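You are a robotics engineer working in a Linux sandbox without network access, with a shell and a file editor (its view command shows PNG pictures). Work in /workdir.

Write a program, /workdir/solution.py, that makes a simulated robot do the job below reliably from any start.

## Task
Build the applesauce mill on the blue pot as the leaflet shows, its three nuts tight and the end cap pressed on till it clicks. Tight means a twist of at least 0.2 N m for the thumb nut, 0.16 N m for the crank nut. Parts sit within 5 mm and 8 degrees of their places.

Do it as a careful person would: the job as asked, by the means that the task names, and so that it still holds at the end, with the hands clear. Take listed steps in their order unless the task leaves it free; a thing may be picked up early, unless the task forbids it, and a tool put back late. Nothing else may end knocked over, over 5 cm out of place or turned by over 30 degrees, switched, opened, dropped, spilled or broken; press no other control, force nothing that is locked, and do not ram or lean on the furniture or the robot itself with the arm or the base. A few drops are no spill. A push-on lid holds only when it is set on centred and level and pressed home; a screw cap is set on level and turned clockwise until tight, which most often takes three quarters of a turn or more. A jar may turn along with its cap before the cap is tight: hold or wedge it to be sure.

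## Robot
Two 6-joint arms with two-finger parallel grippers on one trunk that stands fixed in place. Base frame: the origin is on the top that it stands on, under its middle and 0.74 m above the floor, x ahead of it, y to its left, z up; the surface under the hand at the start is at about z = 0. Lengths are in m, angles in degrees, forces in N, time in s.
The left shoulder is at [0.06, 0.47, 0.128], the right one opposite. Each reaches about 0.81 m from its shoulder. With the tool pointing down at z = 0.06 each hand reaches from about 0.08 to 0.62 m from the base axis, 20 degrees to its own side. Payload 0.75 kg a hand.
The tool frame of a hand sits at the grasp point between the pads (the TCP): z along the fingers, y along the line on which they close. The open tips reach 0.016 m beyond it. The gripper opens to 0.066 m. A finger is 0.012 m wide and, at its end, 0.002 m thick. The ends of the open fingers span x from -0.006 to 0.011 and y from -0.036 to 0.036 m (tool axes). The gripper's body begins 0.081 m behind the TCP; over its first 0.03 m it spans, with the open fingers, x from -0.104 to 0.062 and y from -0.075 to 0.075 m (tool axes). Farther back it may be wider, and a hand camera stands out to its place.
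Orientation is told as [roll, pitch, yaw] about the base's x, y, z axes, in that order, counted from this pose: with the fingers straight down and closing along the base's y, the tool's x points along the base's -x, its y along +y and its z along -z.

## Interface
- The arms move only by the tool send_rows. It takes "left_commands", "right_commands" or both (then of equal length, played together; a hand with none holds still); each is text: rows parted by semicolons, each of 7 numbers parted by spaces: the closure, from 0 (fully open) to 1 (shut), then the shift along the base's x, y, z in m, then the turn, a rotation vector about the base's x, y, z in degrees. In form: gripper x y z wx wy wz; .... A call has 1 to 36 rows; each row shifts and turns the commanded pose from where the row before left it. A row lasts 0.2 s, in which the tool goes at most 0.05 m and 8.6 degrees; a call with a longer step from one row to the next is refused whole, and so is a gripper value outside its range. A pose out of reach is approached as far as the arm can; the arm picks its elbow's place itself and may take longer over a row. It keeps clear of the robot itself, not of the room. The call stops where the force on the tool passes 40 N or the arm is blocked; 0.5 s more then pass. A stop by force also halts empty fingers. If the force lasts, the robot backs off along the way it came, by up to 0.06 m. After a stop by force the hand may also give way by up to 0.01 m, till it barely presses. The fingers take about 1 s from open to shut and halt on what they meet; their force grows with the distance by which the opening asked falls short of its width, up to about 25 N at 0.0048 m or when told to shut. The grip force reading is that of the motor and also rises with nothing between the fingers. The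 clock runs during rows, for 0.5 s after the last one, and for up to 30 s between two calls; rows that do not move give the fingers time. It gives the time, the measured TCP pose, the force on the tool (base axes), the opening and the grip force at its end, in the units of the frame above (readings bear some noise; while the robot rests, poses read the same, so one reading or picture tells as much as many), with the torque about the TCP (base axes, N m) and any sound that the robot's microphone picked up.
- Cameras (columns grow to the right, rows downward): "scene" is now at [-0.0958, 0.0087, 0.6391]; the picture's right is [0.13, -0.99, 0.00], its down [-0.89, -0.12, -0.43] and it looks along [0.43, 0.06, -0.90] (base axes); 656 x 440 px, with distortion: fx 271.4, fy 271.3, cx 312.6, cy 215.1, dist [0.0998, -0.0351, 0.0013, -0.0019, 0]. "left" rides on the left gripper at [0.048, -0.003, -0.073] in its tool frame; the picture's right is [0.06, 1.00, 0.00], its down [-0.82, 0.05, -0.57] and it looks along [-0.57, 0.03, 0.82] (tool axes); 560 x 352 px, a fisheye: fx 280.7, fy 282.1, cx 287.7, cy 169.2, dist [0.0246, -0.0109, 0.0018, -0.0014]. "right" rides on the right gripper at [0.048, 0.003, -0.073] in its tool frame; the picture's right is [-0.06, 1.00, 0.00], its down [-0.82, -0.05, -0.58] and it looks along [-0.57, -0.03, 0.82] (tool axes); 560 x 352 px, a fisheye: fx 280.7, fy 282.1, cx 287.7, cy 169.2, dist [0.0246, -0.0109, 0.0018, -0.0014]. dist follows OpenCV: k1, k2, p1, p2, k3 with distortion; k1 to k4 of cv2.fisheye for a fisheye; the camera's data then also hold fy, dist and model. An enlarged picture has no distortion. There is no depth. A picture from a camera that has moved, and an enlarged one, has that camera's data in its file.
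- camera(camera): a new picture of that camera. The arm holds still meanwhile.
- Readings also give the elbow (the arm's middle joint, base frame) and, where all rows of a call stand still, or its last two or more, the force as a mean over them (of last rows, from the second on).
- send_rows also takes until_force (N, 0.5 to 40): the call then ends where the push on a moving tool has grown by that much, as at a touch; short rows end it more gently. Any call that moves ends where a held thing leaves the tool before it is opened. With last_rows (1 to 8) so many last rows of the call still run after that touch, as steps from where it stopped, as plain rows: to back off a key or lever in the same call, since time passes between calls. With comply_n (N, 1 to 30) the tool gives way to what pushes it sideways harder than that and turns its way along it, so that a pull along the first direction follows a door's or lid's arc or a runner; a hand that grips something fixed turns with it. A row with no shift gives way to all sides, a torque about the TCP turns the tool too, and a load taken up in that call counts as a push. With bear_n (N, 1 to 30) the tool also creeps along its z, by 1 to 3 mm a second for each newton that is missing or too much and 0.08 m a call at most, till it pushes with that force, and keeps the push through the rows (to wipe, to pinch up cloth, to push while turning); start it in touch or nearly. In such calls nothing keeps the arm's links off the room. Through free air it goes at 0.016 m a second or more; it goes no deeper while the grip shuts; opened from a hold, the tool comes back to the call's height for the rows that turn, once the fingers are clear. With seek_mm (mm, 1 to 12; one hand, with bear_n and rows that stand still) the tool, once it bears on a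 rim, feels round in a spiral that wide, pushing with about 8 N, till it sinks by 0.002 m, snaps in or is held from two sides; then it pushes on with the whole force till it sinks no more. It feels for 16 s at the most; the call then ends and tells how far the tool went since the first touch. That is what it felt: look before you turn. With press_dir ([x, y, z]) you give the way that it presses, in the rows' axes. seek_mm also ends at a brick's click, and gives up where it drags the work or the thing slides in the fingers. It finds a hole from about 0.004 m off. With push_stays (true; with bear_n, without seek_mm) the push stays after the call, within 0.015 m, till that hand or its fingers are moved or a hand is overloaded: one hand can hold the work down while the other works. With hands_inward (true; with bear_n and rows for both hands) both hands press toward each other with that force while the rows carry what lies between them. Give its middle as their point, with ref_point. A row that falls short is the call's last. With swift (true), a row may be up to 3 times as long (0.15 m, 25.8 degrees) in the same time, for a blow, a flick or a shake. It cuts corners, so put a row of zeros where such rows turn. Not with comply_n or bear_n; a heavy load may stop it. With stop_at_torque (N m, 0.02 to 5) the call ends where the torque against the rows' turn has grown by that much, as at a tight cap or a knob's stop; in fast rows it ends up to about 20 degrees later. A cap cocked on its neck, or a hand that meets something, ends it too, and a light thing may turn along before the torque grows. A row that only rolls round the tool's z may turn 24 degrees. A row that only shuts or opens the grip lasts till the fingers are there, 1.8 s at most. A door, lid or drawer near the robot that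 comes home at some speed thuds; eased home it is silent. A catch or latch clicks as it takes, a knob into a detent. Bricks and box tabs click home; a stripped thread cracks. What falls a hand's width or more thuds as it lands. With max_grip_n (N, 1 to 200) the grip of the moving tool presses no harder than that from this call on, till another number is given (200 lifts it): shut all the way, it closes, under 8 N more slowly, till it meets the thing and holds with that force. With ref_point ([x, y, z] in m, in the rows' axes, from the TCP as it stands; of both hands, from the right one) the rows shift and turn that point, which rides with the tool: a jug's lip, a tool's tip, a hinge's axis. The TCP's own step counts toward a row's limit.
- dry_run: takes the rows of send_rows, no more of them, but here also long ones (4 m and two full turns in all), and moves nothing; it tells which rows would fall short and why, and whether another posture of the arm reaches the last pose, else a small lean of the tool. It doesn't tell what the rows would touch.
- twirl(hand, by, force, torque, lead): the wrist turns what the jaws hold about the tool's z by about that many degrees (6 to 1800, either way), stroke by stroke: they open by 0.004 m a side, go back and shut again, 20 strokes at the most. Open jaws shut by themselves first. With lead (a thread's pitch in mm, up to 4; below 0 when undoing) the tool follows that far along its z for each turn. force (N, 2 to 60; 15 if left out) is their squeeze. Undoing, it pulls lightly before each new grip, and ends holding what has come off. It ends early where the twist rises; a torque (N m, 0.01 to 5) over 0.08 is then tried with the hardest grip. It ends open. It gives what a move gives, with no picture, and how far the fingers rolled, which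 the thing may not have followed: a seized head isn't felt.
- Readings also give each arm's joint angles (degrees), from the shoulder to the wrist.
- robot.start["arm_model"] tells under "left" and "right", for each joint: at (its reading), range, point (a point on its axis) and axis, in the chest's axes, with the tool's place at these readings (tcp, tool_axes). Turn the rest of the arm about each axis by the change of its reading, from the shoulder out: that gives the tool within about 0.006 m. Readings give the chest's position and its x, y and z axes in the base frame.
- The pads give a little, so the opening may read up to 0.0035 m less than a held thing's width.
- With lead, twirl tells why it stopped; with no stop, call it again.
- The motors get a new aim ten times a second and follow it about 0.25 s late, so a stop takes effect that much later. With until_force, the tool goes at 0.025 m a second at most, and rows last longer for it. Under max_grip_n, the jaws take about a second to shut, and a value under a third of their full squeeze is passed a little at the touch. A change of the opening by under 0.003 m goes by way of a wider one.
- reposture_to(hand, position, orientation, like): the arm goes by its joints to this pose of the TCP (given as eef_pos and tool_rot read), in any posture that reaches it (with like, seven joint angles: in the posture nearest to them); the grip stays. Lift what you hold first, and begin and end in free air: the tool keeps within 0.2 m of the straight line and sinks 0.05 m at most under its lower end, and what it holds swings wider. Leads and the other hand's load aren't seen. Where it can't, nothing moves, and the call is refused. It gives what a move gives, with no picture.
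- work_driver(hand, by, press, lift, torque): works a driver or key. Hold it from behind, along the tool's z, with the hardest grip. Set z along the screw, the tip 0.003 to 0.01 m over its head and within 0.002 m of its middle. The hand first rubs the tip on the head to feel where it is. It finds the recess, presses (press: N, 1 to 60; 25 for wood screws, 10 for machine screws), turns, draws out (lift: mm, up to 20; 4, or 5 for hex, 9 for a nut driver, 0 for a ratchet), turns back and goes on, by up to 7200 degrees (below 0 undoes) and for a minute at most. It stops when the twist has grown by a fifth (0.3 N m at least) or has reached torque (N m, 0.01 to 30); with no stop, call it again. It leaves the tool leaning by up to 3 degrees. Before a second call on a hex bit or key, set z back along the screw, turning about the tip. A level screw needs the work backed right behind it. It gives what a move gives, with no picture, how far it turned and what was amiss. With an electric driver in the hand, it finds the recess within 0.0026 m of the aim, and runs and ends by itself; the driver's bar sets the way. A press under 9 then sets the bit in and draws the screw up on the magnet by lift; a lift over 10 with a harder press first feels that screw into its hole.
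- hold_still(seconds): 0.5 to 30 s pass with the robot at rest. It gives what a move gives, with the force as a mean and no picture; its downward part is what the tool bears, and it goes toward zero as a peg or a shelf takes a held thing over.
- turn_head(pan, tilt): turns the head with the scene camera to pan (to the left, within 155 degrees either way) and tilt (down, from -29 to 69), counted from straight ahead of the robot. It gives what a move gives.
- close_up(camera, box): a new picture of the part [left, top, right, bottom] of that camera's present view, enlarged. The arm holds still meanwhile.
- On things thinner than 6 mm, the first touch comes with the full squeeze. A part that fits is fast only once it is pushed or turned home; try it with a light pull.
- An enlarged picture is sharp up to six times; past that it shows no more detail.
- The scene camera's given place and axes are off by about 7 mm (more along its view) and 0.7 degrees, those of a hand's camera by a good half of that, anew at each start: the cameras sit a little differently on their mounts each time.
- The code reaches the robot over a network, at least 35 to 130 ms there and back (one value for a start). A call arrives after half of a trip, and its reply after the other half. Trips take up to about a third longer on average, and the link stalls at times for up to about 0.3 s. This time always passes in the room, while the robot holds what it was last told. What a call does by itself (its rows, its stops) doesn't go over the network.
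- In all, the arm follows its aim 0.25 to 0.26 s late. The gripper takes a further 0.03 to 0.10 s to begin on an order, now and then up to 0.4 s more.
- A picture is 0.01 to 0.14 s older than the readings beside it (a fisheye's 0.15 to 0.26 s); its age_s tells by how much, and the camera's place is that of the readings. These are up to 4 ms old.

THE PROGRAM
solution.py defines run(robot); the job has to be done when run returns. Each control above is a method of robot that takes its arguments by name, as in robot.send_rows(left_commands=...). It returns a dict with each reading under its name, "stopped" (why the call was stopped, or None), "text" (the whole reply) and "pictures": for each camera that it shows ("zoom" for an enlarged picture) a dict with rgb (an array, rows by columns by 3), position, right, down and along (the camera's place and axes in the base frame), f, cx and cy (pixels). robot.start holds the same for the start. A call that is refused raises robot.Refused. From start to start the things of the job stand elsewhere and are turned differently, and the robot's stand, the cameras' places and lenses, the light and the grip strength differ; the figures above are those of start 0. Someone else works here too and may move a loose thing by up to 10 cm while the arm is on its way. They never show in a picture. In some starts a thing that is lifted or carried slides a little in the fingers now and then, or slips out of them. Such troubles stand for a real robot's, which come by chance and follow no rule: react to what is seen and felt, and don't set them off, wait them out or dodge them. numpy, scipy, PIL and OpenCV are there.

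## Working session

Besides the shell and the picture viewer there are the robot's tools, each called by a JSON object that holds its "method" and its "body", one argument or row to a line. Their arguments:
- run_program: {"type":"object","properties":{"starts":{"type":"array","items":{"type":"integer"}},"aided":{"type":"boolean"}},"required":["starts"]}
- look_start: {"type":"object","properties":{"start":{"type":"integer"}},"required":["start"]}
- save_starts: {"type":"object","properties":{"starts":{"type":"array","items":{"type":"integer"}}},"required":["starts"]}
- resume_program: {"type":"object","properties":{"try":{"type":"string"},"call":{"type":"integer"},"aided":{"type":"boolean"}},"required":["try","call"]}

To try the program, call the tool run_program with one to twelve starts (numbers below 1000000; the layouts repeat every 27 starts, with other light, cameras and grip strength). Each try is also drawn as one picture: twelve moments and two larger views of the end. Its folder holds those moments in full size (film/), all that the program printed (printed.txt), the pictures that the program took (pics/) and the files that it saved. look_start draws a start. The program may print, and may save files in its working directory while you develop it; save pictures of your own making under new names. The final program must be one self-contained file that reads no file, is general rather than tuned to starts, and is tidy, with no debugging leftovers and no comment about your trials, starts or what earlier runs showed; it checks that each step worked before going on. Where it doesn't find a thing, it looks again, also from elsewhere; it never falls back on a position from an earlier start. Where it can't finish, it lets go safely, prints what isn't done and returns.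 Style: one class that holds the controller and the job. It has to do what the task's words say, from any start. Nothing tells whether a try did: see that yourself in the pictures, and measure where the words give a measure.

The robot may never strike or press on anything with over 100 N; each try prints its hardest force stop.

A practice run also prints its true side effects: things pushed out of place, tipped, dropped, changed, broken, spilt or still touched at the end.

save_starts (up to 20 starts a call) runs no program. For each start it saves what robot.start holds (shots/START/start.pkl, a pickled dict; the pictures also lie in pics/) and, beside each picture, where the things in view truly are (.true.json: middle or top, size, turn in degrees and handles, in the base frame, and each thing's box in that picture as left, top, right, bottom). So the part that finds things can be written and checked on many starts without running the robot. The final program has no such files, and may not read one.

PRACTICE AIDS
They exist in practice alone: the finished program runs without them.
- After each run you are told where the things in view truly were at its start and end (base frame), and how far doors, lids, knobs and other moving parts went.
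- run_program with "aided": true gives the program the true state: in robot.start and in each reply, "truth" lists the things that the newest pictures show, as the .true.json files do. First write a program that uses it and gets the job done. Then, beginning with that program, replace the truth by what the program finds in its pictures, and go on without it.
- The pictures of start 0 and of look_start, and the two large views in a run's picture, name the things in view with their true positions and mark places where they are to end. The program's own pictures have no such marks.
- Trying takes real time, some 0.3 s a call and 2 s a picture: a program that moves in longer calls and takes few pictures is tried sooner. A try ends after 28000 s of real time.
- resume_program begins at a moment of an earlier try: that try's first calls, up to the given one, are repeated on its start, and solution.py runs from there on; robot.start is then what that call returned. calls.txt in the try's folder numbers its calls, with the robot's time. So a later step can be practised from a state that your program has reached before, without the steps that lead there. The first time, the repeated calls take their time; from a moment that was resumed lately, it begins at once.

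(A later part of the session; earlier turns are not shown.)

```bash
cd /workdir && ls && wc -l src/*.py
```

```text
__pycache__
an1.py
an2.py
an3.py
an4.py
armerr.py
armerr0.pkl
armerr4.pkl
armfit.py
base.py
build.sh
dev.py
e1.py
ed.py
fing.py
full.py
geo.py
lg.sh
lo.sh
mill.py
mont.py
ov.py
par.json
pics
plot.py
roll_head.py
runs
shapes.py
shots
sm.sh
solution.py
src
src_025
start0
svs.py
t1.py
t_col.py
t_gr.py
t_lf.py
t_ortho.py
t_plan.py
t_q.py
t_scan.py
t_shape.py
t_vis.py
v
vis.py
  277 src/00_head.py
  119 src/10_filter.py
  293 src/20_vision.py
   84 src/30_motion.py
  172 src/40_plan.py
  212 src/50_search.py
  497 src/60_job.py
 1654 total
```

```bash
cd /workdir && cat src/00_head.py src/10_filter.py
```

```text
"""Builds the applesauce mill on the blue pot, step by step as its leaflet shows.

Every part has a small solid model. The models' outlines are fitted to the edges in the pictures, and one Kalman filter
joins these fits into the poses of the parts, of the cameras and of the hands, whose joint errors it learns on the way.
Models are given in mm, everything else in m; angles are in degrees unless a name says otherwise.
"""
import itertools
from collections import namedtuple

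import cv2
import numpy as np
from numpy.linalg import inv, norm
from scipy.spatial import ConvexHull, KDTree
from scipy.spatial.transform import Rotation

MM = 0.001

# base: the part that it goes on; seat: its place there; entry: the height over the seat where it may first touch;
# period: the turn after which it looks the same, 0 if round; pads: the heights to grip it at; width: its width there.
Part = namedtuple('Part', 'base seat entry period pads width')
Mishap = RuntimeError


def pose(turn=(0, 0, 0), at=(0, 0, 0)):
    """A rigid transform from a rotation vector and a position."""
    result = np.eye(4)
    result[:3, :3] = cv2.Rodrigues(np.radians(np.asarray(turn, float)))[0]
    result[:3, 3] = at
    return result


def shift(x=0.0, y=0.0, z=0.0):
    return pose(at=(x, y, z))


def spin(angle):
    return pose((0, 0, angle))


def twist(x):
    """The transform for a small step of three lengths and three angles in radians."""
    return pose(np.degrees(x[3:]), x[:3])


def untwist(T):
    return np.r_[T[:3, 3], Rotation.from_matrix(T[:3, :3]).as_rotvec()]


def step_between(a, b):
    """The shift and the turn, both in the base's axes, that lead from pose a to pose b."""
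    return np.r_[b[:3, 3] - a[:3, 3], Rotation.from_matrix(b[:3, :3] @ a[:3, :3].T).as_rotvec(degrees=True)]


def stepped(T, step):
    result = pose(step[3:]) @ T
    result[:3, 3] = T[:3, 3] + step[:3]
    return result


def adjoint(T):
    R = T[:3, :3]
    return np.block([[R, np.cross(np.eye(3), T[:3, 3]) @ R], [np.zeros((3, 3)), R]])


def moved(T, points):
    return np.asarray(points) @ T[:3, :3].T + T[:3, 3]


def unit(v):
    return v / (norm(v, axis=-1, keepdims=True) + 1e-12)


def bearing(v):
    return np.degrees(np.arctan2(v[1], v[0]))


def lean(T):
    return np.degrees(np.arccos(np.clip(T[2, 2], -1, 1)))


def wrapped(angle, period=360):
    return (angle + period / 2) % period - period / 2


def spread(mm, degrees):
    """The covariance of a pose from its standard deviations, each one number or three."""
    return np.diag(np.r_[np.ones(3) * mm * MM, np.radians(np.ones(3) * degrees)] ** 2)


def lathe(*profile, x=0):
    """A turned solid from its (radius, height) corners, listed anticlockwise."""
    return 'lathe', np.array(profile, float) * MM, np.array([x * MM, 0, 0])


def wire(points):
    """Edges without a body."""
    return 'wire', np.array(points, float) * MM, None


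def hull(points):
    """A convex body without edges."""
    points = np.array(points, float) * MM
    return 'hull', points, np.unique(ConvexHull(points).equations.round(7), axis=0)


def block(x0, x1, y, z0, z1):
    return hull(list(itertools.product((x0, x1), (-y, y), (z0, z1))))


def ring(radius, z, x=0):
    a = np.linspace(0, 2 * np.pi, 33)
    return wire(np.c_[x + radius * np.cos(a), radius * np.sin(a), z + 0 * a])


def bore(radius, depth, x=0):
    """The edges of a hole through a plate."""
    upper = ring(radius, depth, x)
    return [upper, ('wire', upper[1], (x * MM, radius * MM, depth * MM))]


def oblong(x0, x1, y, z):
    return wire([(x0, -y, z), (x1, -y, z), (x1, y, z), (x0, y, z), (x0, -y, z)])


def box(x0, x1, y, z0, z1):
    posts = [wire([(x, side, z0), (x, side, z1)]) for x in (x0, x1) for side in (-y, y)]
    return [block(x0, x1, y, z0, z1), oblong(x0, x1, y, z0), oblong(x0, x1, y, z1), *posts]


def pot_handle(s):
    legs = [wire([(s * 78, y, 64), (s * 93, y, 64)]) for y in (-26.9, -19.1, 19.1, 26.9)]
    bow = [wire([(s * x, -16, 64), (s * x, 16, 64)]) for x in (96.2, 104)]
    return [*legs, *bow, block(s * 78, s * 104, 26, 60, 64)]


def bowl_lug(s):
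    stud = lathe((0, 80), (2.8, 80), (2.8, 100), (2.2, 101), (0, 101), x=s * 90)
    edge = wire([(s * 78, -16, 80), (s * 104, -16, 80), (s * 104, 16, 80), (s * 78, 16, 80)])
    return [block(s * 77, s * 104, 16, 76.5, 80), block(s * 77, s * 81, 16, 79, 80.6), edge, stud]


def paddle_blade(s):
    a = np.radians(np.r_[0, np.linspace(0, 90, 13), 90])
    r = np.r_[14.3, [45.2] * 13, 14.3]
    edge = np.c_[s * r * np.cos(a), s * r * np.sin(a), 2.9 + 16.8 * a / a[-1]]
    slices = [np.vstack([edge[i:i + 4], edge[[i, i + 3]] * (0.3, 0.3, 1)]) for i in (1, 4, 7, 10)]
    return [wire(edge), *[hull(np.vstack([p - (0, 0, 0.8), p - (0, 0, 2.5)])) for p in slices]]


def board():
    return [wire([(0, 210, 2), (153, 210, 265), (153, -210, 265), (0, -210, 2), (0, 210, 2)]),
            hull([(x, y, z) for x, z in ((1, 0), (154, 265), (193, 0)) for y in (-209, 209)])]


def arm_base():
    return [lathe((0, 0), (92, 0), (92, 5), (76, 6), (72, 75), (48, 76), (48, 150), (0, 150))]


def finger(s, opening):
    def placed(points):
        return [(x, s * (opening / MM / 2 + y), z) for x, y, z in points]

    edge = [(16.6, 20, -25), (8.6, 1.6, 16), (8.6, -0.1, 16), (-1.4, -0.1, 16), (-20, 5.1, -35)]
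    tip = edge + [(-1.4, 1.6, 16), (-17, 20, -25), (18.5, 5.1, -35)]
    root = [(x, y, z) for x in (-21, 20) for y, z in ((5, -35), (21, -25), (33, -38), (33, -81), (8, -81))]
    return [wire(placed(edge)), hull(placed(tip)), hull(placed(root))]


class MillBuilder:
    """The controller and the job."""

    SHAPES = {
        'pot': [lathe((0, 0), (74, 0), (77, 3.2), (77, 79.7), (73.5, 79.7), (0, 5)),
                *pot_handle(1), *pot_handle(-1)],
        'collar': [lathe((53.7, 0), (71, 0), (71, 6.3), (82.1, 6.3), (82.1, 17.8), (53.7, 17.8))],
        'bowl': [lathe((41.1, 0), (53.4, 0), (53.4, 18), (60, 18), (60, 20.2), (54.8, 20.2), (78, 77), (79.3, 77),
                       (79.3, 80), (75, 80), (49.3, 13), (49.3, 4), (41.1, 4)), *bowl_lug(1), *bowl_lug(-1)],
        'sieve': [lathe((0, 0), (47.5, 0), (47.5, 2.4), (9.9, 2.4), (9.9, 21.7), (6.1, 21.7), (4.4, 19.6), (4.4, 4),
                        (0, 4))],
        'holder': box(-28, 28, 28, 0, 20),
        'left base': arm_base(),
        'right base': arm_base(),
        'mast': [lathe((0, 0), (55, 0), (55, 45), (42, 45), (42, 95), (0, 95)),
                 hull([(x - 0.25 * z, y, 95 + z) for x in (-18, 18) for y in (-18, 18) for z in (0, 480)])],
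        'leaflet': board(),
        'other leaflet': board(),
        'spindle': [lathe((0, 0), (2.5, 0), (4, 1.5), (4, 15), (0, 15)), *box(-5.5, 5.5, 5.5, 15, 35.8),
                    lathe((0, 36), (5, 36), (5, 89.3), (0, 89.3)), *box(-3.4, 3.4, 3.4, 89.3, 96.3),
                    lathe((0, 97.3), (2.8, 97.3), (2.8, 107.8), (1.9, 109), (0, 109))],
        'paddle': [lathe((0, 0), (14.3, 0), (14.3, 39.9), (0, 39.9)), oblong(-6, 6, 6, 40.01), *paddle_blade(1),
                   *paddle_blade(-1)],
        'spring': [lathe((6.9, 1), (8.55, 1), (8.55, 21.8), (6.9, 21.8))],
        'washer': [lathe((5.7, 0), (13, 0), (13, 6.5), (12.5, 7), (6.4, 7), (5.7, 6))],
        'bar': [*box(-104, 104, 16, 0, 10), *bore(3.6, 10, 90), *bore(3.6, 10, -90), *bore(8.3, 10)],
        'first thumb nut': [lathe((3.3, 0), (12.4, 0), (12.15, 14), (3.3, 14))],
        'second thumb nut': [lathe((3.3, 0), (12.4, 0), (12.15, 14), (3.3, 14))],
        'bush': [lathe((5.3, 0), (7.9, 0), (7.9, 9.5), (13, 9.5), (13, 17.5), (12.6, 18), (6.1, 18), (5.3, 17.2))],
        'crank': [lathe((0, 0), (11, 0), (11, 9.1), (0, 9.1)), oblong(-3.7, 3.7, 3.7, 9.11), block(8, 53, 7.7, 0, 9.2),
                  *[wire([(8, y, z), (52, y, z)]) for y in (-7.7, 7.7) for z in (0, 9.1)],
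                  lathe((0, 0), (11, 0), (11, 8.8), (4, 8.8), (4, 47.9), (2, 50), (0, 50), x=60)],
        'crank nut': [lathe((3.2, 0), (13.2, 0), (13.1, 15), (3.2, 15))],
        'grip': [lathe((4.6, 0), (11.3, 0), (11.3, 8.8), (13.5, 19.8), (13.5, 28), (11, 31), (5.4, 31), (4.6, 30.3))],
        'cap': [lathe((0, 0), (9, 0), (9, 12.9), (6, 15.1), (4, 15.8), (0, 16)), ring(9.05, 8.6)],
    }
    # The leaflet's steps, in their order.
    PARTS = {
        'collar': Part('pot', (0, 0, 73.5), 6, 0, (12,), 28.6),
        'bowl': Part('collar', (0, 0, 0), 18, 180, (55,), 3),
        'sieve': Part('bowl', (0, 0, 4), 10, 0, (11,), 19.8),
        'spindle': Part('sieve', (0, 0, 6), 16, 90, (72, 84), 10),
        'paddle': Part('spindle', (0, 0, -2), 111, 180, (30,), 28.6),
        'spring': Part('spindle', (0, 0, 38), 71, 0, (13,), 18),
        'washer': Part('spindle', (0, 0, 61), 48, 0, (5,), 26),
        'bar': Part('bowl', (0, 0, 80), 39, 180, (5.5,), 32),
        'first thumb nut': Part('bowl', (90, 0, 90), 11, 0, (7,), 24.5),
        'second thumb nut': Part('bowl', (-90, 0, 90), 11, 0, (7,), 24.5),
        'bush': Part('spindle', (0, 0, 70.5), 39, 0, (13,), 26),
        'crank': Part('spindle', (0, 0, 89), 20, 360, (5.5,), 15.6),
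        'crank nut': Part('spindle', (0, 0, 98.6), 11, 0, (8,), 26.2),
        'grip': Part('crank', (60, 0, 9), 41, 0, (23,), 27),
        'cap': Part('crank', (60, 0, 41), 9, 0, (7,), 18),
    }
    TORQUES = {'first thumb nut': 0.2, 'second thumb nut': 0.2, 'crank nut': 0.16}
    # A nut starts so many mm, and as many turns, above its seat.
    THREAD = 6
    # What is looked for, the plainest things first.
    SOUGHT = ('leaflet', 'other leaflet', 'bowl', 'pot', 'collar', 'sieve', 'bar', 'paddle', 'holder', 'first thumb nut',
              'second thumb nut', 'washer', 'bush', 'crank nut', 'grip', 'cap', 'crank', 'spring')
    # Log lightness against the picture, log red over green and log blue over green; then how much each may vary.
    COLOURS = {
        ('paddle', 'first thumb nut', 'second thumb nut', 'cap'): ((-0.3, 0.85, -0.08), (0.6, 0.25, 0.15)),
        ('washer',): ((-0.5, 0.24, -0.9), (0.7, 0.15, 0.25)),
        ('collar', 'bar', 'crank nut'): ((-0.65, -0.06, 0.08), (0.45, 0.12, 0.15)),
        ('bush', 'leaflet', 'other leaflet'): ((0.55, 0, 0), (0.35, 0.12, 0.15)),
        ('grip', 'holder'): ((0, 0.22, -0.28), (0.5, 0.18, 0.24)),
        ('pot', 'bowl', 'sieve', 'spindle', 'spring', 'crank'): ((0, 0.05, -0.05), (0.5, 0.15, 0.2)),
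    }
    # The gripper's rail, its camera, its motor and the housing on its far side.
    GRIPPER = [block(-24, 22, 76, -112, -81), block(42, 64, 11, -92, -72), block(-28, 28, 28, -225, -112),
               block(-106, -24, 24, -145, -90)]
    HANDS = ('left', 'right')
    UPPER_ARM, FOREARM, WRIST = 0.30594, 0.3, 0.1997
    JOINT_RANGE = np.array([(-165, 165), (-45, 76), (14, 160), (-150, 150), (15, 123), (-168, 168)])
    WIDEST = 0.066
    DOWN = pose((0, 180, 0))
    PAD = np.array([0.002, 0, 0.012])
    TILTS = (0, 15, 30, 45, 60, -15, -30)
    TABLE = np.array([(-0.03, -0.58), (0.74, 0.62)])
    MAP, CELL, MAP_CORNER = (330, 500), 0.004, np.array([-0.4, -1.0])

    def __init__(self, robot):
        start = robot.start
        self.robot, self.random = robot, np.random.default_rng(0)
        self.parent, self.local, self.slot, self.errors, self.cov = {}, {}, {}, {}, np.zeros((0, 0))
        self.lens = {word + ' camera': picture for word, picture in start['pictures'].items()}
        self.shoulder = {h: np.add(start['chest position'], start['arm_model'][h]['point'][1]) for h in self.HANDS}
        self.read = {h: self.reading(start, h) for h in self.HANDS}
        self.aim = {h: self.posture(h, self.read[h]) for h in self.HANDS}
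        self.droop = {h: np.zeros(6) for h in self.HANDS}
        self.closure = {h: 0.0 for h in self.HANDS}
        self.opening = {h: start[h + '_opening'] for h in self.HANDS}
        self.joints = {h: start[h + '_joint angles'] for h in self.HANDS}
        self.given_mount = {h: inv(self.read[h]) @ self.given_pose(start['pictures'][h]) for h in self.HANDS}
        self.skins = {name: self.skin(shape, 0.003) for name, shape in self.SHAPES.items()}
        self.body = self.skin(self.GRIPPER, 0.012)
        self.finger = self.skin(finger(1, 0), 0.006)
        self.unknown = np.zeros(self.MAP, np.float32)
        self.origin, self.misses, self.setbacks = {}, [], 0
        self.thread, self.clicked = dict.fromkeys(self.TORQUES, self.THREAD), False
        self.add_frame('mast', None, np.eye(4), spread(0, 0))
        for hand in self.HANDS:
            self.add_frame(hand + ' base', None, shift(*self.shoulder[hand][:2]), spread(0, 0))
            self.errors[hand + ' arm'] = np.zeros(9)
            self.add_frame(hand + ' arm', None, self.read[hand], np.diag(np.radians([1.5] * 6 + [0.5] * 3) ** 2))
            self.add_frame(hand, hand + ' arm', np.eye(4), spread(0.8, 0.2))
            self.add_frame(hand + ' camera', hand, self.given_mount[hand], spread(5, 0.4))

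    # ---- Kinematics. A posture is six angles: swivel, shoulder, elbow, forearm roll, wrist bend and tool roll. ----

    def links(self, hand, posture):
        """The frames at the shoulder, the elbow, the wrist and the tool."""
        swivel, shoulder, elbow, roll, bend, tool_roll = posture
        frames = [pose((0, 0, swivel), self.shoulder[hand]) @ pose((0, shoulder, 0))]
        frames.append(frames[0] @ pose((0, elbow, 0), (0, 0, self.UPPER_ARM)))
        frames.append(frames[1] @ pose((0, 0, roll), (0, 0, self.FOREARM)) @ pose((0, bend, 0)))
        frames.append(frames[2] @ pose((0, 0, tool_roll), (0, 0, self.WRIST)))
        return frames

    def posture(self, hand, tool):
        """The elbow-up posture for a tool pose; out of reach, its elbow is straight."""
        a, b = self.UPPER_ARM, self.FOREARM
        wrist = tool[:3, 3] - self.WRIST * tool[:3, 2] - self.shoulder[hand]
        elbow = np.arccos(np.clip((wrist @ wrist - a * a - b * b) / (2 * a * b), -1, 1))
        shoulder = np.arccos(wrist[2] / norm(wrist)) - np.arctan2(b * np.sin(elbow), a + b * np.cos(elbow))
        shoulder, elbow = np.degrees([shoulder, elbow])
        rest = inv(spin(bearing(wrist)) @ pose((0, shoulder + elbow, 0))) @ tool
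        return np.array([bearing(wrist), shoulder, elbow, bearing(rest[:2, 2]), lean(rest), bearing(rest[2, :2] * (-1, 1))])

    def joint_room(self, posture):
        """How far each joint is from the nearer end of its range."""
        return np.minimum(posture - self.JOINT_RANGE[:, 0], self.JOINT_RANGE[:, 1] - posture)

    def true_tool(self, hand, read, errors):
        """The tool's pose for a read one, given six joint offsets and three sags in radians."""
        posture = self.posture(hand, read)
        sag = np.sin(np.radians(np.cumsum(posture[[1, 2, 4]]))) * errors[6:]
        return self.links(hand, posture + np.degrees(errors[:6] + [0, sag[0], sag[1], 0, sag[2], 0]))[3]

    def as_read(self, hand, tool):
        """What the robot would read with the hand truly at this pose."""
        goal, read = tool @ inv(self.local[hand]), tool
        for _ in range(4):
            read = self.links(hand, self.posture(hand, read))[3]
            read = read @ inv(self.true_tool(hand, read, self.errors[hand + ' arm'])) @ goal
        return read

    # ---- The filter: a tree of frames, each with an uncertain pose in its parent. None is the base frame. ----

    def add_frame(self, name, parent, local, covariance):
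        """Adds a frame, or forgets all that was known of it."""
        if name not in self.slot:
            self.slot[name] = slice(len(self.cov), len(self.cov) + len(covariance))
            self.cov = np.pad(self.cov, (0, len(covariance)))
        slot = self.slot[name]
        self.parent[name], self.local[name] = parent, local
        self.cov[slot, :] = self.cov[:, slot] = 0
        self.cov[slot, slot] = covariance

    def chain(self, name):
        return [name] + self.chain(self.parent[name]) if name else []

    def where(self, name, within=None):
        result = np.eye(4)
        for frame in self.chain(name):
            result = self.local[frame] @ result
        return inv(self.where(within)) @ result if within else result

    def sensitivity(self, name, within):
        """How a frame's pose within another one changes with the state, in its own axes."""
        result, here = np.zeros((6, len(self.cov))), inv(self.where(name))
        for sign, start in ((1, name), (-1, within)):
            for frame in self.chain(start):
                effect = sign * adjoint(here @ self.where(frame))
                if frame in self.errors:
                    hand, back = frame.split()[0], inv(self.local[frame])
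                    nudged = [self.true_tool(hand, self.read[hand], self.errors[frame] + e) for e in 1e-5 * np.eye(9)]
                    effect = effect @ np.array([untwist(back @ T) / 1e-5 for T in nudged]).T
                result[:, self.slot[frame]] += effect
        return result

    def doubt(self, name, within):
        J = self.sensitivity(name, within)
        return J @ self.cov @ J.T + spread(0.02, 0.02)

    def learn(self, name, within, information, pull):
        """Takes in a measurement of one frame within another, given in information form."""
        J = self.sensitivity(name, within)
        gain = self.cov @ J.T @ inv(np.eye(6) + information @ J @ self.cov @ J.T)
        change = gain @ pull
        self.cov = self.cov - gain @ information @ J @ self.cov
        self.cov = (self.cov + self.cov.T) / 2
        for frame in self.local:
            if frame in self.errors:
                hand = frame.split()[0]
                self.errors[frame] = self.errors[frame] + change[self.slot[frame]]
                self.local[frame] = self.true_tool(hand, self.read[hand], self.errors[frame])
            else:
                self.local[frame] = self.local[frame] @ twist(change[self.slot[frame]])

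    def assume(self, name, within, expected, covariance):
        information = inv(covariance)
        self.learn(name, within, information, information @ untwist(inv(self.where(name, within)) @ expected))

    def loosen(self, name, covariance, pivot=np.eye(4)):
        """Allows for an unknown motion about a pivot, which is given in the frame itself."""
        self.cov[self.slot[name], self.slot[name]] += adjoint(pivot) @ covariance @ adjoint(pivot).T

    def attach(self, name, parent):
        """From now on the frame moves with another parent."""
        change = np.eye(len(self.cov))
        change[self.slot[name]] = self.sensitivity(name, parent)
        self.local[name], self.parent[name] = self.where(name, parent), parent
        self.cov = change @ self.cov @ change.T

    def track(self, hand, read):
        """Follows a new reading. The hand's small error beyond the joint model fades as the arm moves on."""
        step = step_between(self.read[hand], read)
        kept = np.exp(-(norm(step[:3]) + 0.003 * norm(step[3:]) + 0.002) / 0.2)
        slot = self.slot[hand]
        self.cov[slot, :] *= kept
        self.cov[:, slot] *= kept
        self.cov[slot, slot] += (1 - kept ** 2) * spread(0.8, 0.2)
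        self.local[hand] = twist(kept * untwist(self.local[hand]))
        self.read[hand] = read
        self.local[hand + ' arm'] = self.true_tool(hand, read, self.errors[hand + ' arm'])
```

```bash
cd /workdir && cat src/20_vision.py src/30_motion.py
```

```text
    # ---- Models as a camera sees them ----

    def shape(self, name):
        if name in self.HANDS:
            return [*finger(1, self.opening[name]), *finger(-1, self.opening[name]), *self.GRIPPER]
        return self.SHAPES[name]

    def things(self):
        return [name for name in self.SHAPES if name in self.local]

    @staticmethod
    def outline(shape, eye, gap):
        """Points on the creases and silhouettes, their tangents, and the same points just off the surface."""
        pieces = []

        def line(a, b, lift):
            count = int(norm(b - a) / gap + 0.7)
            points = a + (np.arange(count)[:, None] + 0.5) / max(count, 1) * (b - a)
            pieces.append((points, np.tile(unit(b - a), (count, 1)), points + lift))

        for kind, corners, extra in shape:
            if kind == 'wire':
                along = np.r_[0, np.cumsum(norm(np.diff(corners, axis=0), axis=1))]
                at = np.arange(gap / 2, along[-1], gap)
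                points = np.array([np.interp(at, along, column) for column in corners.T]).T
                tangents = unit(np.diff(corners, axis=0))[np.searchsorted(along, at) - 1]
                if extra is None:
                    pieces.append((points, tangents, points))
                else:
                    x, radius, depth = extra
                    lower = points - (0, 0, depth)
                    mouth = lower + (eye - lower) * depth / max(eye[2], depth)
                    seen = norm(mouth[:, :2] - (x, 0), axis=1) < radius
                    pieces.append((lower[seen], tangents[seen], mouth[seen]))
            elif kind == 'lathe':
                centre = extra
                sides = np.roll(corners, -1, 0) - corners
                outward = unit(sides)[:, ::-1] * (1, -1)
                view = eye - centre
                for i, (r, z) in enumerate(corners):
                    if r > 0 and outward[i] @ outward[i - 1] < 0.92:
                        a = np.linspace(0, 2 * np.pi, int(np.clip(2 * np.pi * r / gap, 8, 240)), endpoint=False)
                        radial = np.c_[np.cos(a), np.sin(a), 0 * a]
                        points, lift = centre + r * radial + (0, 0, z), 0.15 * MM * unit(outward[i] + outward[i - 1])
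                        pieces.append((points, np.cross((0, 0, 1), radial), points + lift[0] * radial + (0, 0, lift[1])))
                    if outward[i, 0] > 0.3:
                        facing = (r + outward[i, 1] / outward[i, 0] * (z - view[2])) / (norm(view[:2]) + 1e-9)
                        if abs(facing) < 0.95:
                            for a in np.arctan2(view[1], view[0]) + np.arccos(facing) * np.array([1, -1]):
                                plane = np.array([(np.cos(a), np.sin(a), 0), (0, 0, 1)])
                                start = centre + corners[i] @ plane
                                line(start, start + sides[i] @ plane, 0.15 * MM * outward[i] @ plane)
        return [np.vstack(column) for column in zip(*pieces)]

    @staticmethod
    def hidden(shape, points, eye, margin=-0.15 * MM):
        """Which points the shape hides from the eye."""
        result, ray = np.zeros(len(points), bool), eye - points
        with np.errstate(all='ignore'):
            for kind, corners, extra in shape:
                if kind == 'hull':
                    slope = ray @ extra[:, :3].T
                    t = (margin - points @ extra[:, :3].T - extra[:, 3]) / slope
                    result |= np.where(slope < 0, t, 0).max(1, initial=0) < np.where(slope >= 0, t, 1).min(1, initial=1)
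                elif kind == 'lathe':
                    p, (r, z), (dr, dz) = points - extra, corners.T, (np.roll(corners, -1, 0) - corners).T
                    dz = np.where(abs(dz) < 1e-6, 1e-6, dz)
                    u, v = r + (p[:, 2:] - z) * dr / dz, ray[:, 2:] * dr / dz
                    a = (ray * ray)[:, :2].sum(1, keepdims=True) - v * v
                    b = (ray * p)[:, :2].sum(1, keepdims=True) - u * v
                    root = np.sqrt(b * b - a * ((p * p)[:, :2].sum(1, keepdims=True) - u * u))
                    for t in ((root - b) / a, -(root + b) / a):
                        share = (p[:, 2:] + t * ray[:, 2:] - z) / dz
                        result |= ((t > 0) & (t < 1) & (share >= 0) & (share <= 1)).any(1)
        return result

    def in_sight(self, points, camera, but=(), eye=None):
        """Which points of the base frame no known thing and no hand hides from the camera, or from another eye."""
        result, eye = np.ones(len(points), bool), self.where(camera)[:3, 3] if eye is None else eye
        for name in (*self.HANDS, *self.things()):
            if name not in but:
                shape = self.shape(name)[:6] if camera == name + ' camera' else self.shape(name)
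                margin, back = 0.7 * MM if name in self.HANDS else -0.15 * MM, inv(self.where(name))
                result[result] = ~self.hidden(shape, moved(back, points[result]), moved(back, eye), margin)
        return result

    # ---- Pictures ----

    @staticmethod
    def given_pose(picture):
        result = pose(at=picture['position'])
        axes = np.array([picture['right'], picture['down'], picture['along']]).T
        result[:3, :3] = Rotation.from_matrix(axes).as_matrix()
        return result

    @staticmethod
    def project(picture, points):
        """The pixels of points in the camera's frame."""
        flat = points[:, :2] / np.maximum(points[:, 2:], 0.01)
        r2 = (flat * flat).sum(1, keepdims=True) + 1e-18
        if picture.get('model') == 'fisheye':
            angle = np.arctan(np.sqrt(r2))
            flat = flat * angle / np.sqrt(r2) * np.polyval([*picture['dist'][::-1], 1], angle ** 2)
        elif picture.get('model') == 'radial':
            flat = flat * np.polyval([*picture['dist'][1::-1], 1], np.minimum(r2, 2))
        return flat * (picture['f'], picture.get('fy', picture['f'])) + (picture['cx'], picture['cy'])

    @staticmethod
    def inside(picture, pixels):
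        return ((pixels > 3) & (pixels < np.array(picture['rgb'].shape[1::-1]) - 4)).all(-1)

    def take(self, camera, points=None):
        """A new picture, enlarged to the given points of the base frame; None if they are out of view."""
        lens, word = self.lens[camera], camera.split()[0]
        if points is None:
            picture = self.robot.camera(camera=word)['pictures'][word]
        else:
            size = np.array(lens['rgb'].shape[1::-1])
            pixels = self.project(lens, moved(inv(self.where(camera)), points))
            low, high = np.clip(pixels.min(0), 0, size), np.clip(pixels.max(0), 0, size)
            if (high - low).min() < 2:
                return None
            half = np.maximum((high - low) / 2, 32)
            middle = np.clip((low + high) / 2, half, size - half)
            frame = [int(round(v)) for v in (*(middle - half), *(middle + half))]
            picture = self.robot.close_up(camera=word, box=frame)['pictures']['zoom']
        if word in self.HANDS:
            self.track(word, self.given_pose(picture) @ inv(self.given_mount[word]))
        return dict(picture, camera=camera, smooth=cv2.GaussianBlur(picture['rgb'].astype(np.float32), (0, 0), 0.8))

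    @staticmethod
    def edge_field(smooth):
        """The strength of thinned edges, from 0 to 1, and the cosine and sine of twice their normal's angle."""
        level = cv2.blur(smooth, (5, 5)) + 25
        gx, gy = (cv2.Sobel(smooth, -1, i, 1 - i, scale=1 / 8) / level for i in (1, 0))
        cos, sin = (cv2.GaussianBlur(g.mean(2), (0, 0), 0.7) for g in (gx * gx - gy * gy, 2 * gx * gy))
        power = np.hypot(cos, sin) + 1e-12
        return power / (power + 0.015 ** 2) * (power / cv2.dilate(power, np.ones((3, 3)))) ** 2, cos / power, sin / power

    def edge_maps(self, picture, slack):
        """For each of 12 directions, how well an edge within some pixels of slack supports an outline point."""
        if 'edges' not in picture:
            strength, cos, sin = self.edge_field(picture['smooth'])
            picture['edges'] = [(strength * np.clip(cos * np.cos(a) + sin * np.sin(a), 0, 1) ** 3).astype(np.float32)
                                for a in np.arange(12) * np.pi / 6]
        if slack not in picture:
            disc = cv2.getStructuringElement(cv2.MORPH_ELLIPSE, (2 * slack + 1,) * 2)
            maps = np.array([cv2.GaussianBlur(cv2.dilate(e, disc), (0, 0), 0.6 * slack + 0.6) for e in picture['edges']])
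            picture[slack] = maps - 0.5 * maps.mean(0)
        return picture[slack]

    def nearest_edges(self, picture, pixels, normals, reach):
        """For each outline point, the distance along its normal to the likeliest edge, and that edge's strength."""
        at, along = np.arange(-reach - 1, reach + 1.1, 0.5), normals[:, ::-1] * (1, -1)
        lines = [((pixels + o * along)[:, None] + at[:, None] * normals[:, None]).astype(np.float32) for o in (-2, 0, 2)]
        colours = [cv2.remap(picture['smooth'], line, None, cv2.INTER_CUBIC, borderMode=cv2.BORDER_REPLICATE)
                   for line in lines]
        colour = np.mean(colours, 0)
        slope = colour[:, 2:] - colour[:, :-2]
        steep = norm(slope, axis=2)
        before, here, after = steep[:, :-2], steep[:, 1:-1], steep[:, 2:]
        askew = norm(np.diff(colours, axis=0), axis=3).mean(0)[:, 2:-2] / (here + 1e-6)
        contrast = norm(slope / (colour[:, 1:-1] + 25), axis=2)[:, 1:-1]
        peak = (here >= before) & (here > after) & (contrast > 0.01)
        offset = (at[2:-2] + 0.25 * (before - after) / np.minimum(before - 2 * here + after, -1e-9)) * peak
        strength = contrast ** 2 / (contrast ** 2 + 0.035 ** 2) * peak / (1 + askew ** 4)
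        best = np.arange(len(pixels)), (strength * contrast ** 0.3 * np.exp(-2 * (at[2:-2] / reach) ** 2)).argmax(1)
        return offset[best], strength[best] * self.inside(picture, pixels)

    def traced(self, picture, T, points, tangents):
        """An outline's pixels, their normals, the bins of those, and how the pixels move with the pose."""
        pixels = self.project(picture, moved(T, points))
        normals = unit(self.project(picture, moved(T, points + 1e-4 * tangents)) - pixels)[:, ::-1] * (1, -1)
        motion = [(self.project(picture, moved(T @ twist(e), points)) - pixels) / 1e-6 for e in 1e-6 * np.eye(6)]
        return pixels, normals, np.round(bearing(normals.T) / 15).astype(int) % 12, np.stack(motion, 2)

    def visible_outline(self, picture, name, T, border=0):
        camera, eye = picture['camera'], inv(T)[:3, 3]
        points, tangents, lifted = self.outline(self.shape(name), eye, 4 * norm(eye) / picture['f'])
        pixels = self.project(picture, moved(T, points))
        keep = ((pixels > 3 - border) & (pixels < np.array(picture['rgb'].shape[1::-1]) - 4 + border)).all(1)
        if name not in self.HANDS:
            keep[keep] = ~self.hidden(self.shape(name), lifted[keep], eye)
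        keep[keep] = self.in_sight(moved(self.where(camera) @ T, lifted[keep]), camera, but=[name])
        return points[keep], tangents[keep]

    def coarse_fit(self, picture, outline, T, covariance):
        """Slides the outline over the picture, then lets a shrinking cloud of poses find the best one."""
        points, tangents = (column[::len(column) // 300 + 1] for column in outline)
        pixels, normals, bins, motion = self.traced(picture, T, points, tangents)
        height, width = picture['rgb'].shape[:2]
        slide, prior = motion.mean(0), inv(covariance)
        range_2d = slide @ covariance @ slide.T + 2 * np.eye(2)
        gain = covariance @ slide.T @ inv(range_2d)
        across = np.einsum('ij,ijk->ik', normals, motion)
        warp = np.sqrt(abs(np.einsum('ij,jk,ik->i', across, covariance - gain @ slide @ covariance, across).mean()))
        reach, slack = int(min(3.5 * np.sqrt(range_2d.max()), 220)), 1 if warp < 3 else 3
        maps, side = self.edge_maps(picture, slack), 2 * reach + 1
        score = np.zeros((side, side), np.float32)
        for (x, y), direction in zip(np.round(pixels).astype(int) - reach, bins):
            x0, y0, x1, y1 = max(x, 0), max(y, 0), min(x + side, width), min(y + side, height)
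            if x0 < x1 and y0 < y1:
                score[y0 - y:y1 - y, x0 - x:x1 - x] += maps[direction, y0:y1, x0:x1]
        slides = np.stack(np.meshgrid(*[np.arange(side) - reach] * 2), 2).reshape(-1, 2)
        best = gain @ slides[np.argmax(score.ravel() / len(bins) - 0.004 * (slides @ inv(range_2d) * slides).sum(1))]
        cloud = inv(prior + slide.T @ slide / (1 + warp) ** 2)
        for slack in [slack] * 4 + [1] * 3 + [0] * 4:
            steps = self.random.standard_normal((300, 6)) @ np.linalg.cholesky(cloud + 1e-13 * np.eye(6)).T
            pixels, _, bins, _ = self.traced(picture, T @ twist(best), points, tangents)
            x, y = np.round(pixels[:, :, None] + motion @ steps.T).astype(int).transpose(1, 2, 0)
            score = self.edge_maps(picture, slack)[bins, y.clip(0, height - 1), x.clip(0, width - 1)].mean(1)
            elite = steps[np.argsort(0.002 * ((best + steps) @ prior * (best + steps)).sum(1) - score)[:30]]
            best, cloud = best + elite.mean(0), 0.3 * cloud + 0.7 * elite.T @ elite / 30
        return best

    def fit(self, picture, name, T, covariance):
        """Fits a model that is expected at pose T in the camera's frame; None if too little of it is in view."""
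        outline = self.visible_outline(picture, name, T, border=20)
        if len(outline[0]) < 16:
            return None
        step = self.coarse_fit(picture, outline, T, covariance)
        outline = self.visible_outline(picture, name, T @ twist(step))
        if len(outline[0]) < 16:
            return None
        variance = 0.3 ** 2 + (0.12 * MM * picture['f'] / norm(moved(T, outline[0]), axis=1)) ** 2
        for reach in (3, 3, 2, 2, 2):
            pixels, normals, _, motion = self.traced(picture, T @ twist(step), *outline)
            offset, strength = self.nearest_edges(picture, pixels, normals, reach)
            across = np.einsum('ij,ijk->ik', normals, motion)
            weight = strength / (1 + (2 * offset / reach) ** 2) ** 2 * min(1, 30 / len(offset)) / variance
            information = across.T @ (weight[:, None] * across)
            pull = across.T @ (weight * offset) + information @ step
            step = np.linalg.solve(information + inv(covariance), pull)
        support = strength * (abs(offset) < 1.3)
        return dict(pose=T @ twist(step), information=information, pull=pull, quality=support.mean(), pixels=pixels,
                    support=support, surprise=np.sqrt(step @ inv(covariance) @ step))

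    def measure(self, picture, name, roomy=False):
        """Fits a known thing and, if it is there, learns from that. Tells whether it is, or None if it can't be seen."""
        camera = picture['camera']
        expected, doubt = self.where(name, camera), self.doubt(name, camera)
        found = self.fit(picture, name, expected, doubt)
        if found is None:
            return None
        if roomy and (found['quality'] < 0.85 or found['surprise'] > 4):
            leeway = self.leeway(name)
            shifted = self.fit(picture, name, expected, doubt + leeway)
            if shifted and shifted['quality'] > max(found['quality'] + (0.1 if found['surprise'] < 4 else -0.01), 0.5):
                self.loosen(name, leeway)
                found = shifted
        there = found['quality'] > 0.42 and found['surprise'] < 6
        if there:
            self.learn(name, camera, found['information'], found['pull'])
        return there

    def leeway(self, name):
        """How far a thing may have moved unnoticed, in the fingers or where it stands."""
        if self.parent[name] in self.HANDS:
            pivot = adjoint(inv(self.local[name]) @ shift(*self.PAD))
            return pivot @ spread((4, 0.3, 4), (2, 8, 2)) @ pivot.T
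        turn = 8 if name not in self.PARTS or self.PARTS[name].period else 0
        return spread((2, 2, 3), (2, 2, turn)) if self.parent[name] else spread((6, 6, 0), (0, 0, turn))

    def around(self, name, radius=0.012):
        """Points round a thing, with a margin."""
        points = moved(self.where(name), self.skins[name][::7])
        return (points + radius * np.vstack([np.eye(3), -np.eye(3)])[:, None]).reshape(-1, 3)

    def refind(self, picture, name, frame, changes, leeway):
        """If a thing fits poorly, tries these changes of a frame that carries it, and keeps one that is clearly better."""
        camera, before, covariance = picture['camera'], self.local[frame], self.cov.copy()

        def evidence(change):
            self.local[frame] = before @ change
            found = self.fit(picture, name, self.where(name, camera), self.doubt(name, camera))
            return (found['support'] - 0.55).sum() if found else 0

        if evidence(np.eye(4)) < -3:
            self.loosen(frame, leeway)
            if evidence(max(changes, key=evidence)) > 10:
                return
        self.local[frame], self.cov = before, covariance

    def look(self, camera, name, margin=0.012, landmarks=()):
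        """Takes a picture of a thing and measures the landmarks and the thing in it. Tells which of them are there."""
        picture = self.take(camera, self.around(name, margin))
        names, there = [n for n in landmarks if n != name] + [name], {}
        for n in names:
            if picture and n in ('bar', 'crank') and n in self.mill():
                turns = [spin(a - self.PARTS[n].period / 2) for a in range(0, self.PARTS[n].period, 9)]
                self.refind(picture, n, self.parent[n], turns, spread((2, 2, 0), (0, 0, 4)))
            there[n] = picture and self.measure(picture, n, roomy=n == name)
        return there

    # ---- Motion ----

    @staticmethod
    def reading(reply, hand):
        turn = Rotation.from_euler('xyz', reply[hand + '_tool_rot'], degrees=True).as_rotvec(degrees=True)
        return pose(turn, reply[hand + '_eef_pos']) @ pose((0, 180, 0))

    def note(self, reply):
        for hand in self.HANDS:
            self.track(hand, self.reading(reply, hand))
            self.opening[hand], self.joints[hand] = reply[hand + '_opening'], reply[hand + '_joint angles']
        heard = str(reply.get('heard'))
        self.clicked = (self.clicked or 'snap' in heard or 'click' in heard) and 'pop' not in heard
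        return reply

    def reset_aim(self, hand):
        """Gives the arm its aim outright, so that it is known exactly; rows only ever change it."""
        tool = self.links(hand, self.aim[hand])[3]
        turn = Rotation.from_matrix((tool @ self.DOWN)[:3, :3]).as_euler('xyz', degrees=True)
        self.note(self.robot.reposture_to(hand=hand, position=tool[:3, 3].tolist(), orientation=turn.tolist(),
                                          like=self.joints[hand]))

    def slack(self, posture):
        """How far each joint's aim has to lead against gravity, and how much farther till friction lets it follow."""
        reach = np.sin(np.radians(np.cumsum(posture[[1, 2, 4]]))) @ (self.UPPER_ARM, self.FOREARM, self.WRIST / 3)
        return np.array([0, 0.28 - 3.4 * reach, -0.4, 0, 0, 0]), np.array([0.16, 0.25 + 1.6 * reach, 0.4, 0.12, 0.15, 0.1])

    def lead(self, hand):
        """How far each joint's aim is ahead of the joint; beyond the joint's play, this tells of a contact."""
        posture = self.posture(hand, self.read[hand])
        return self.aim[hand] - self.droop[hand] - self.slack(posture)[0] - posture

    def relax(self, hand):
        self.send(hand, [self.aim[hand] - self.lead(hand)], rest=1)

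    @staticmethod
    def row(closure, step):
        return ' '.join(f'{v:.5f}' for v in (closure, *step))

    def send(self, hand, aims, rest=2):
        """Leads the arm's aim through these postures, in rows of a permitted length."""
        steps = []
        for a, b in zip([self.aim[hand], *aims], aims):
            for count in itertools.count(1):
                tools = [self.links(hand, posture)[3] for posture in np.linspace(a, b, count + 1)]
                pieces = [step_between(*pair) for pair in zip(tools, tools[1:])]
                if all(norm(piece[:3]) < 0.045 and norm(piece[3:]) < 8.4 for piece in pieces):
                    break
            steps += pieces
            self.aim[hand] = b
        return self.play(hand, steps + [np.zeros(6)] * rest)

    def roll(self, hand, angle, pace):
        """Turns the last joint alone, clockwise as seen from the wrist. Gives the torque against that."""
        count, axis = int(abs(angle) / pace) + 1, self.links(hand, self.aim[hand])[3][:3, 2]
        self.aim[hand] = self.aim[hand] + (0, 0, 0, 0, 0, angle)
        reply = self.play(hand, [np.r_[0, 0, 0, axis * angle / count]] * count)
        return -self.read[hand][:3, 2] @ reply[hand + '_ft_torque']

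    def play(self, hand, steps):
        rows = [self.row(self.closure[hand], step) for step in steps]
        for first in range(0, len(rows), 36):
            reply = self.note(self.robot.send_rows(**{hand + '_commands': ';'.join(rows[first:first + 36])}))
            if reply['stopped']:
                raise Mishap(f"the {hand} arm was stopped: {reply['stopped']}")
        return reply

    def follow(self, hand, tools, free=True, rest=2):
        """Takes the hand through these true poses, leading each joint by its play. Free moves teach the droop."""
        last, lead, aims = self.posture(hand, self.read[hand]), self.lead(hand), []
        for tool in tools:
            posture = self.posture(hand, self.as_read(hand, tool))
            sag, play = self.slack(posture)
            lead = np.clip(lead + 4 * (posture - last), -play, play)
            aims.append(posture + self.droop[hand] + sag + lead)
            last = posture
        reply = self.send(hand, aims, rest)
        lead, play = self.lead(hand), self.slack(last)[1]
        if abs(lead).max() > 9:
            raise Mishap(f'the {hand} arm falls short of its goal')
        if free:
            self.droop[hand] += lead - np.clip(lead, -play, play)
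        return reply
```

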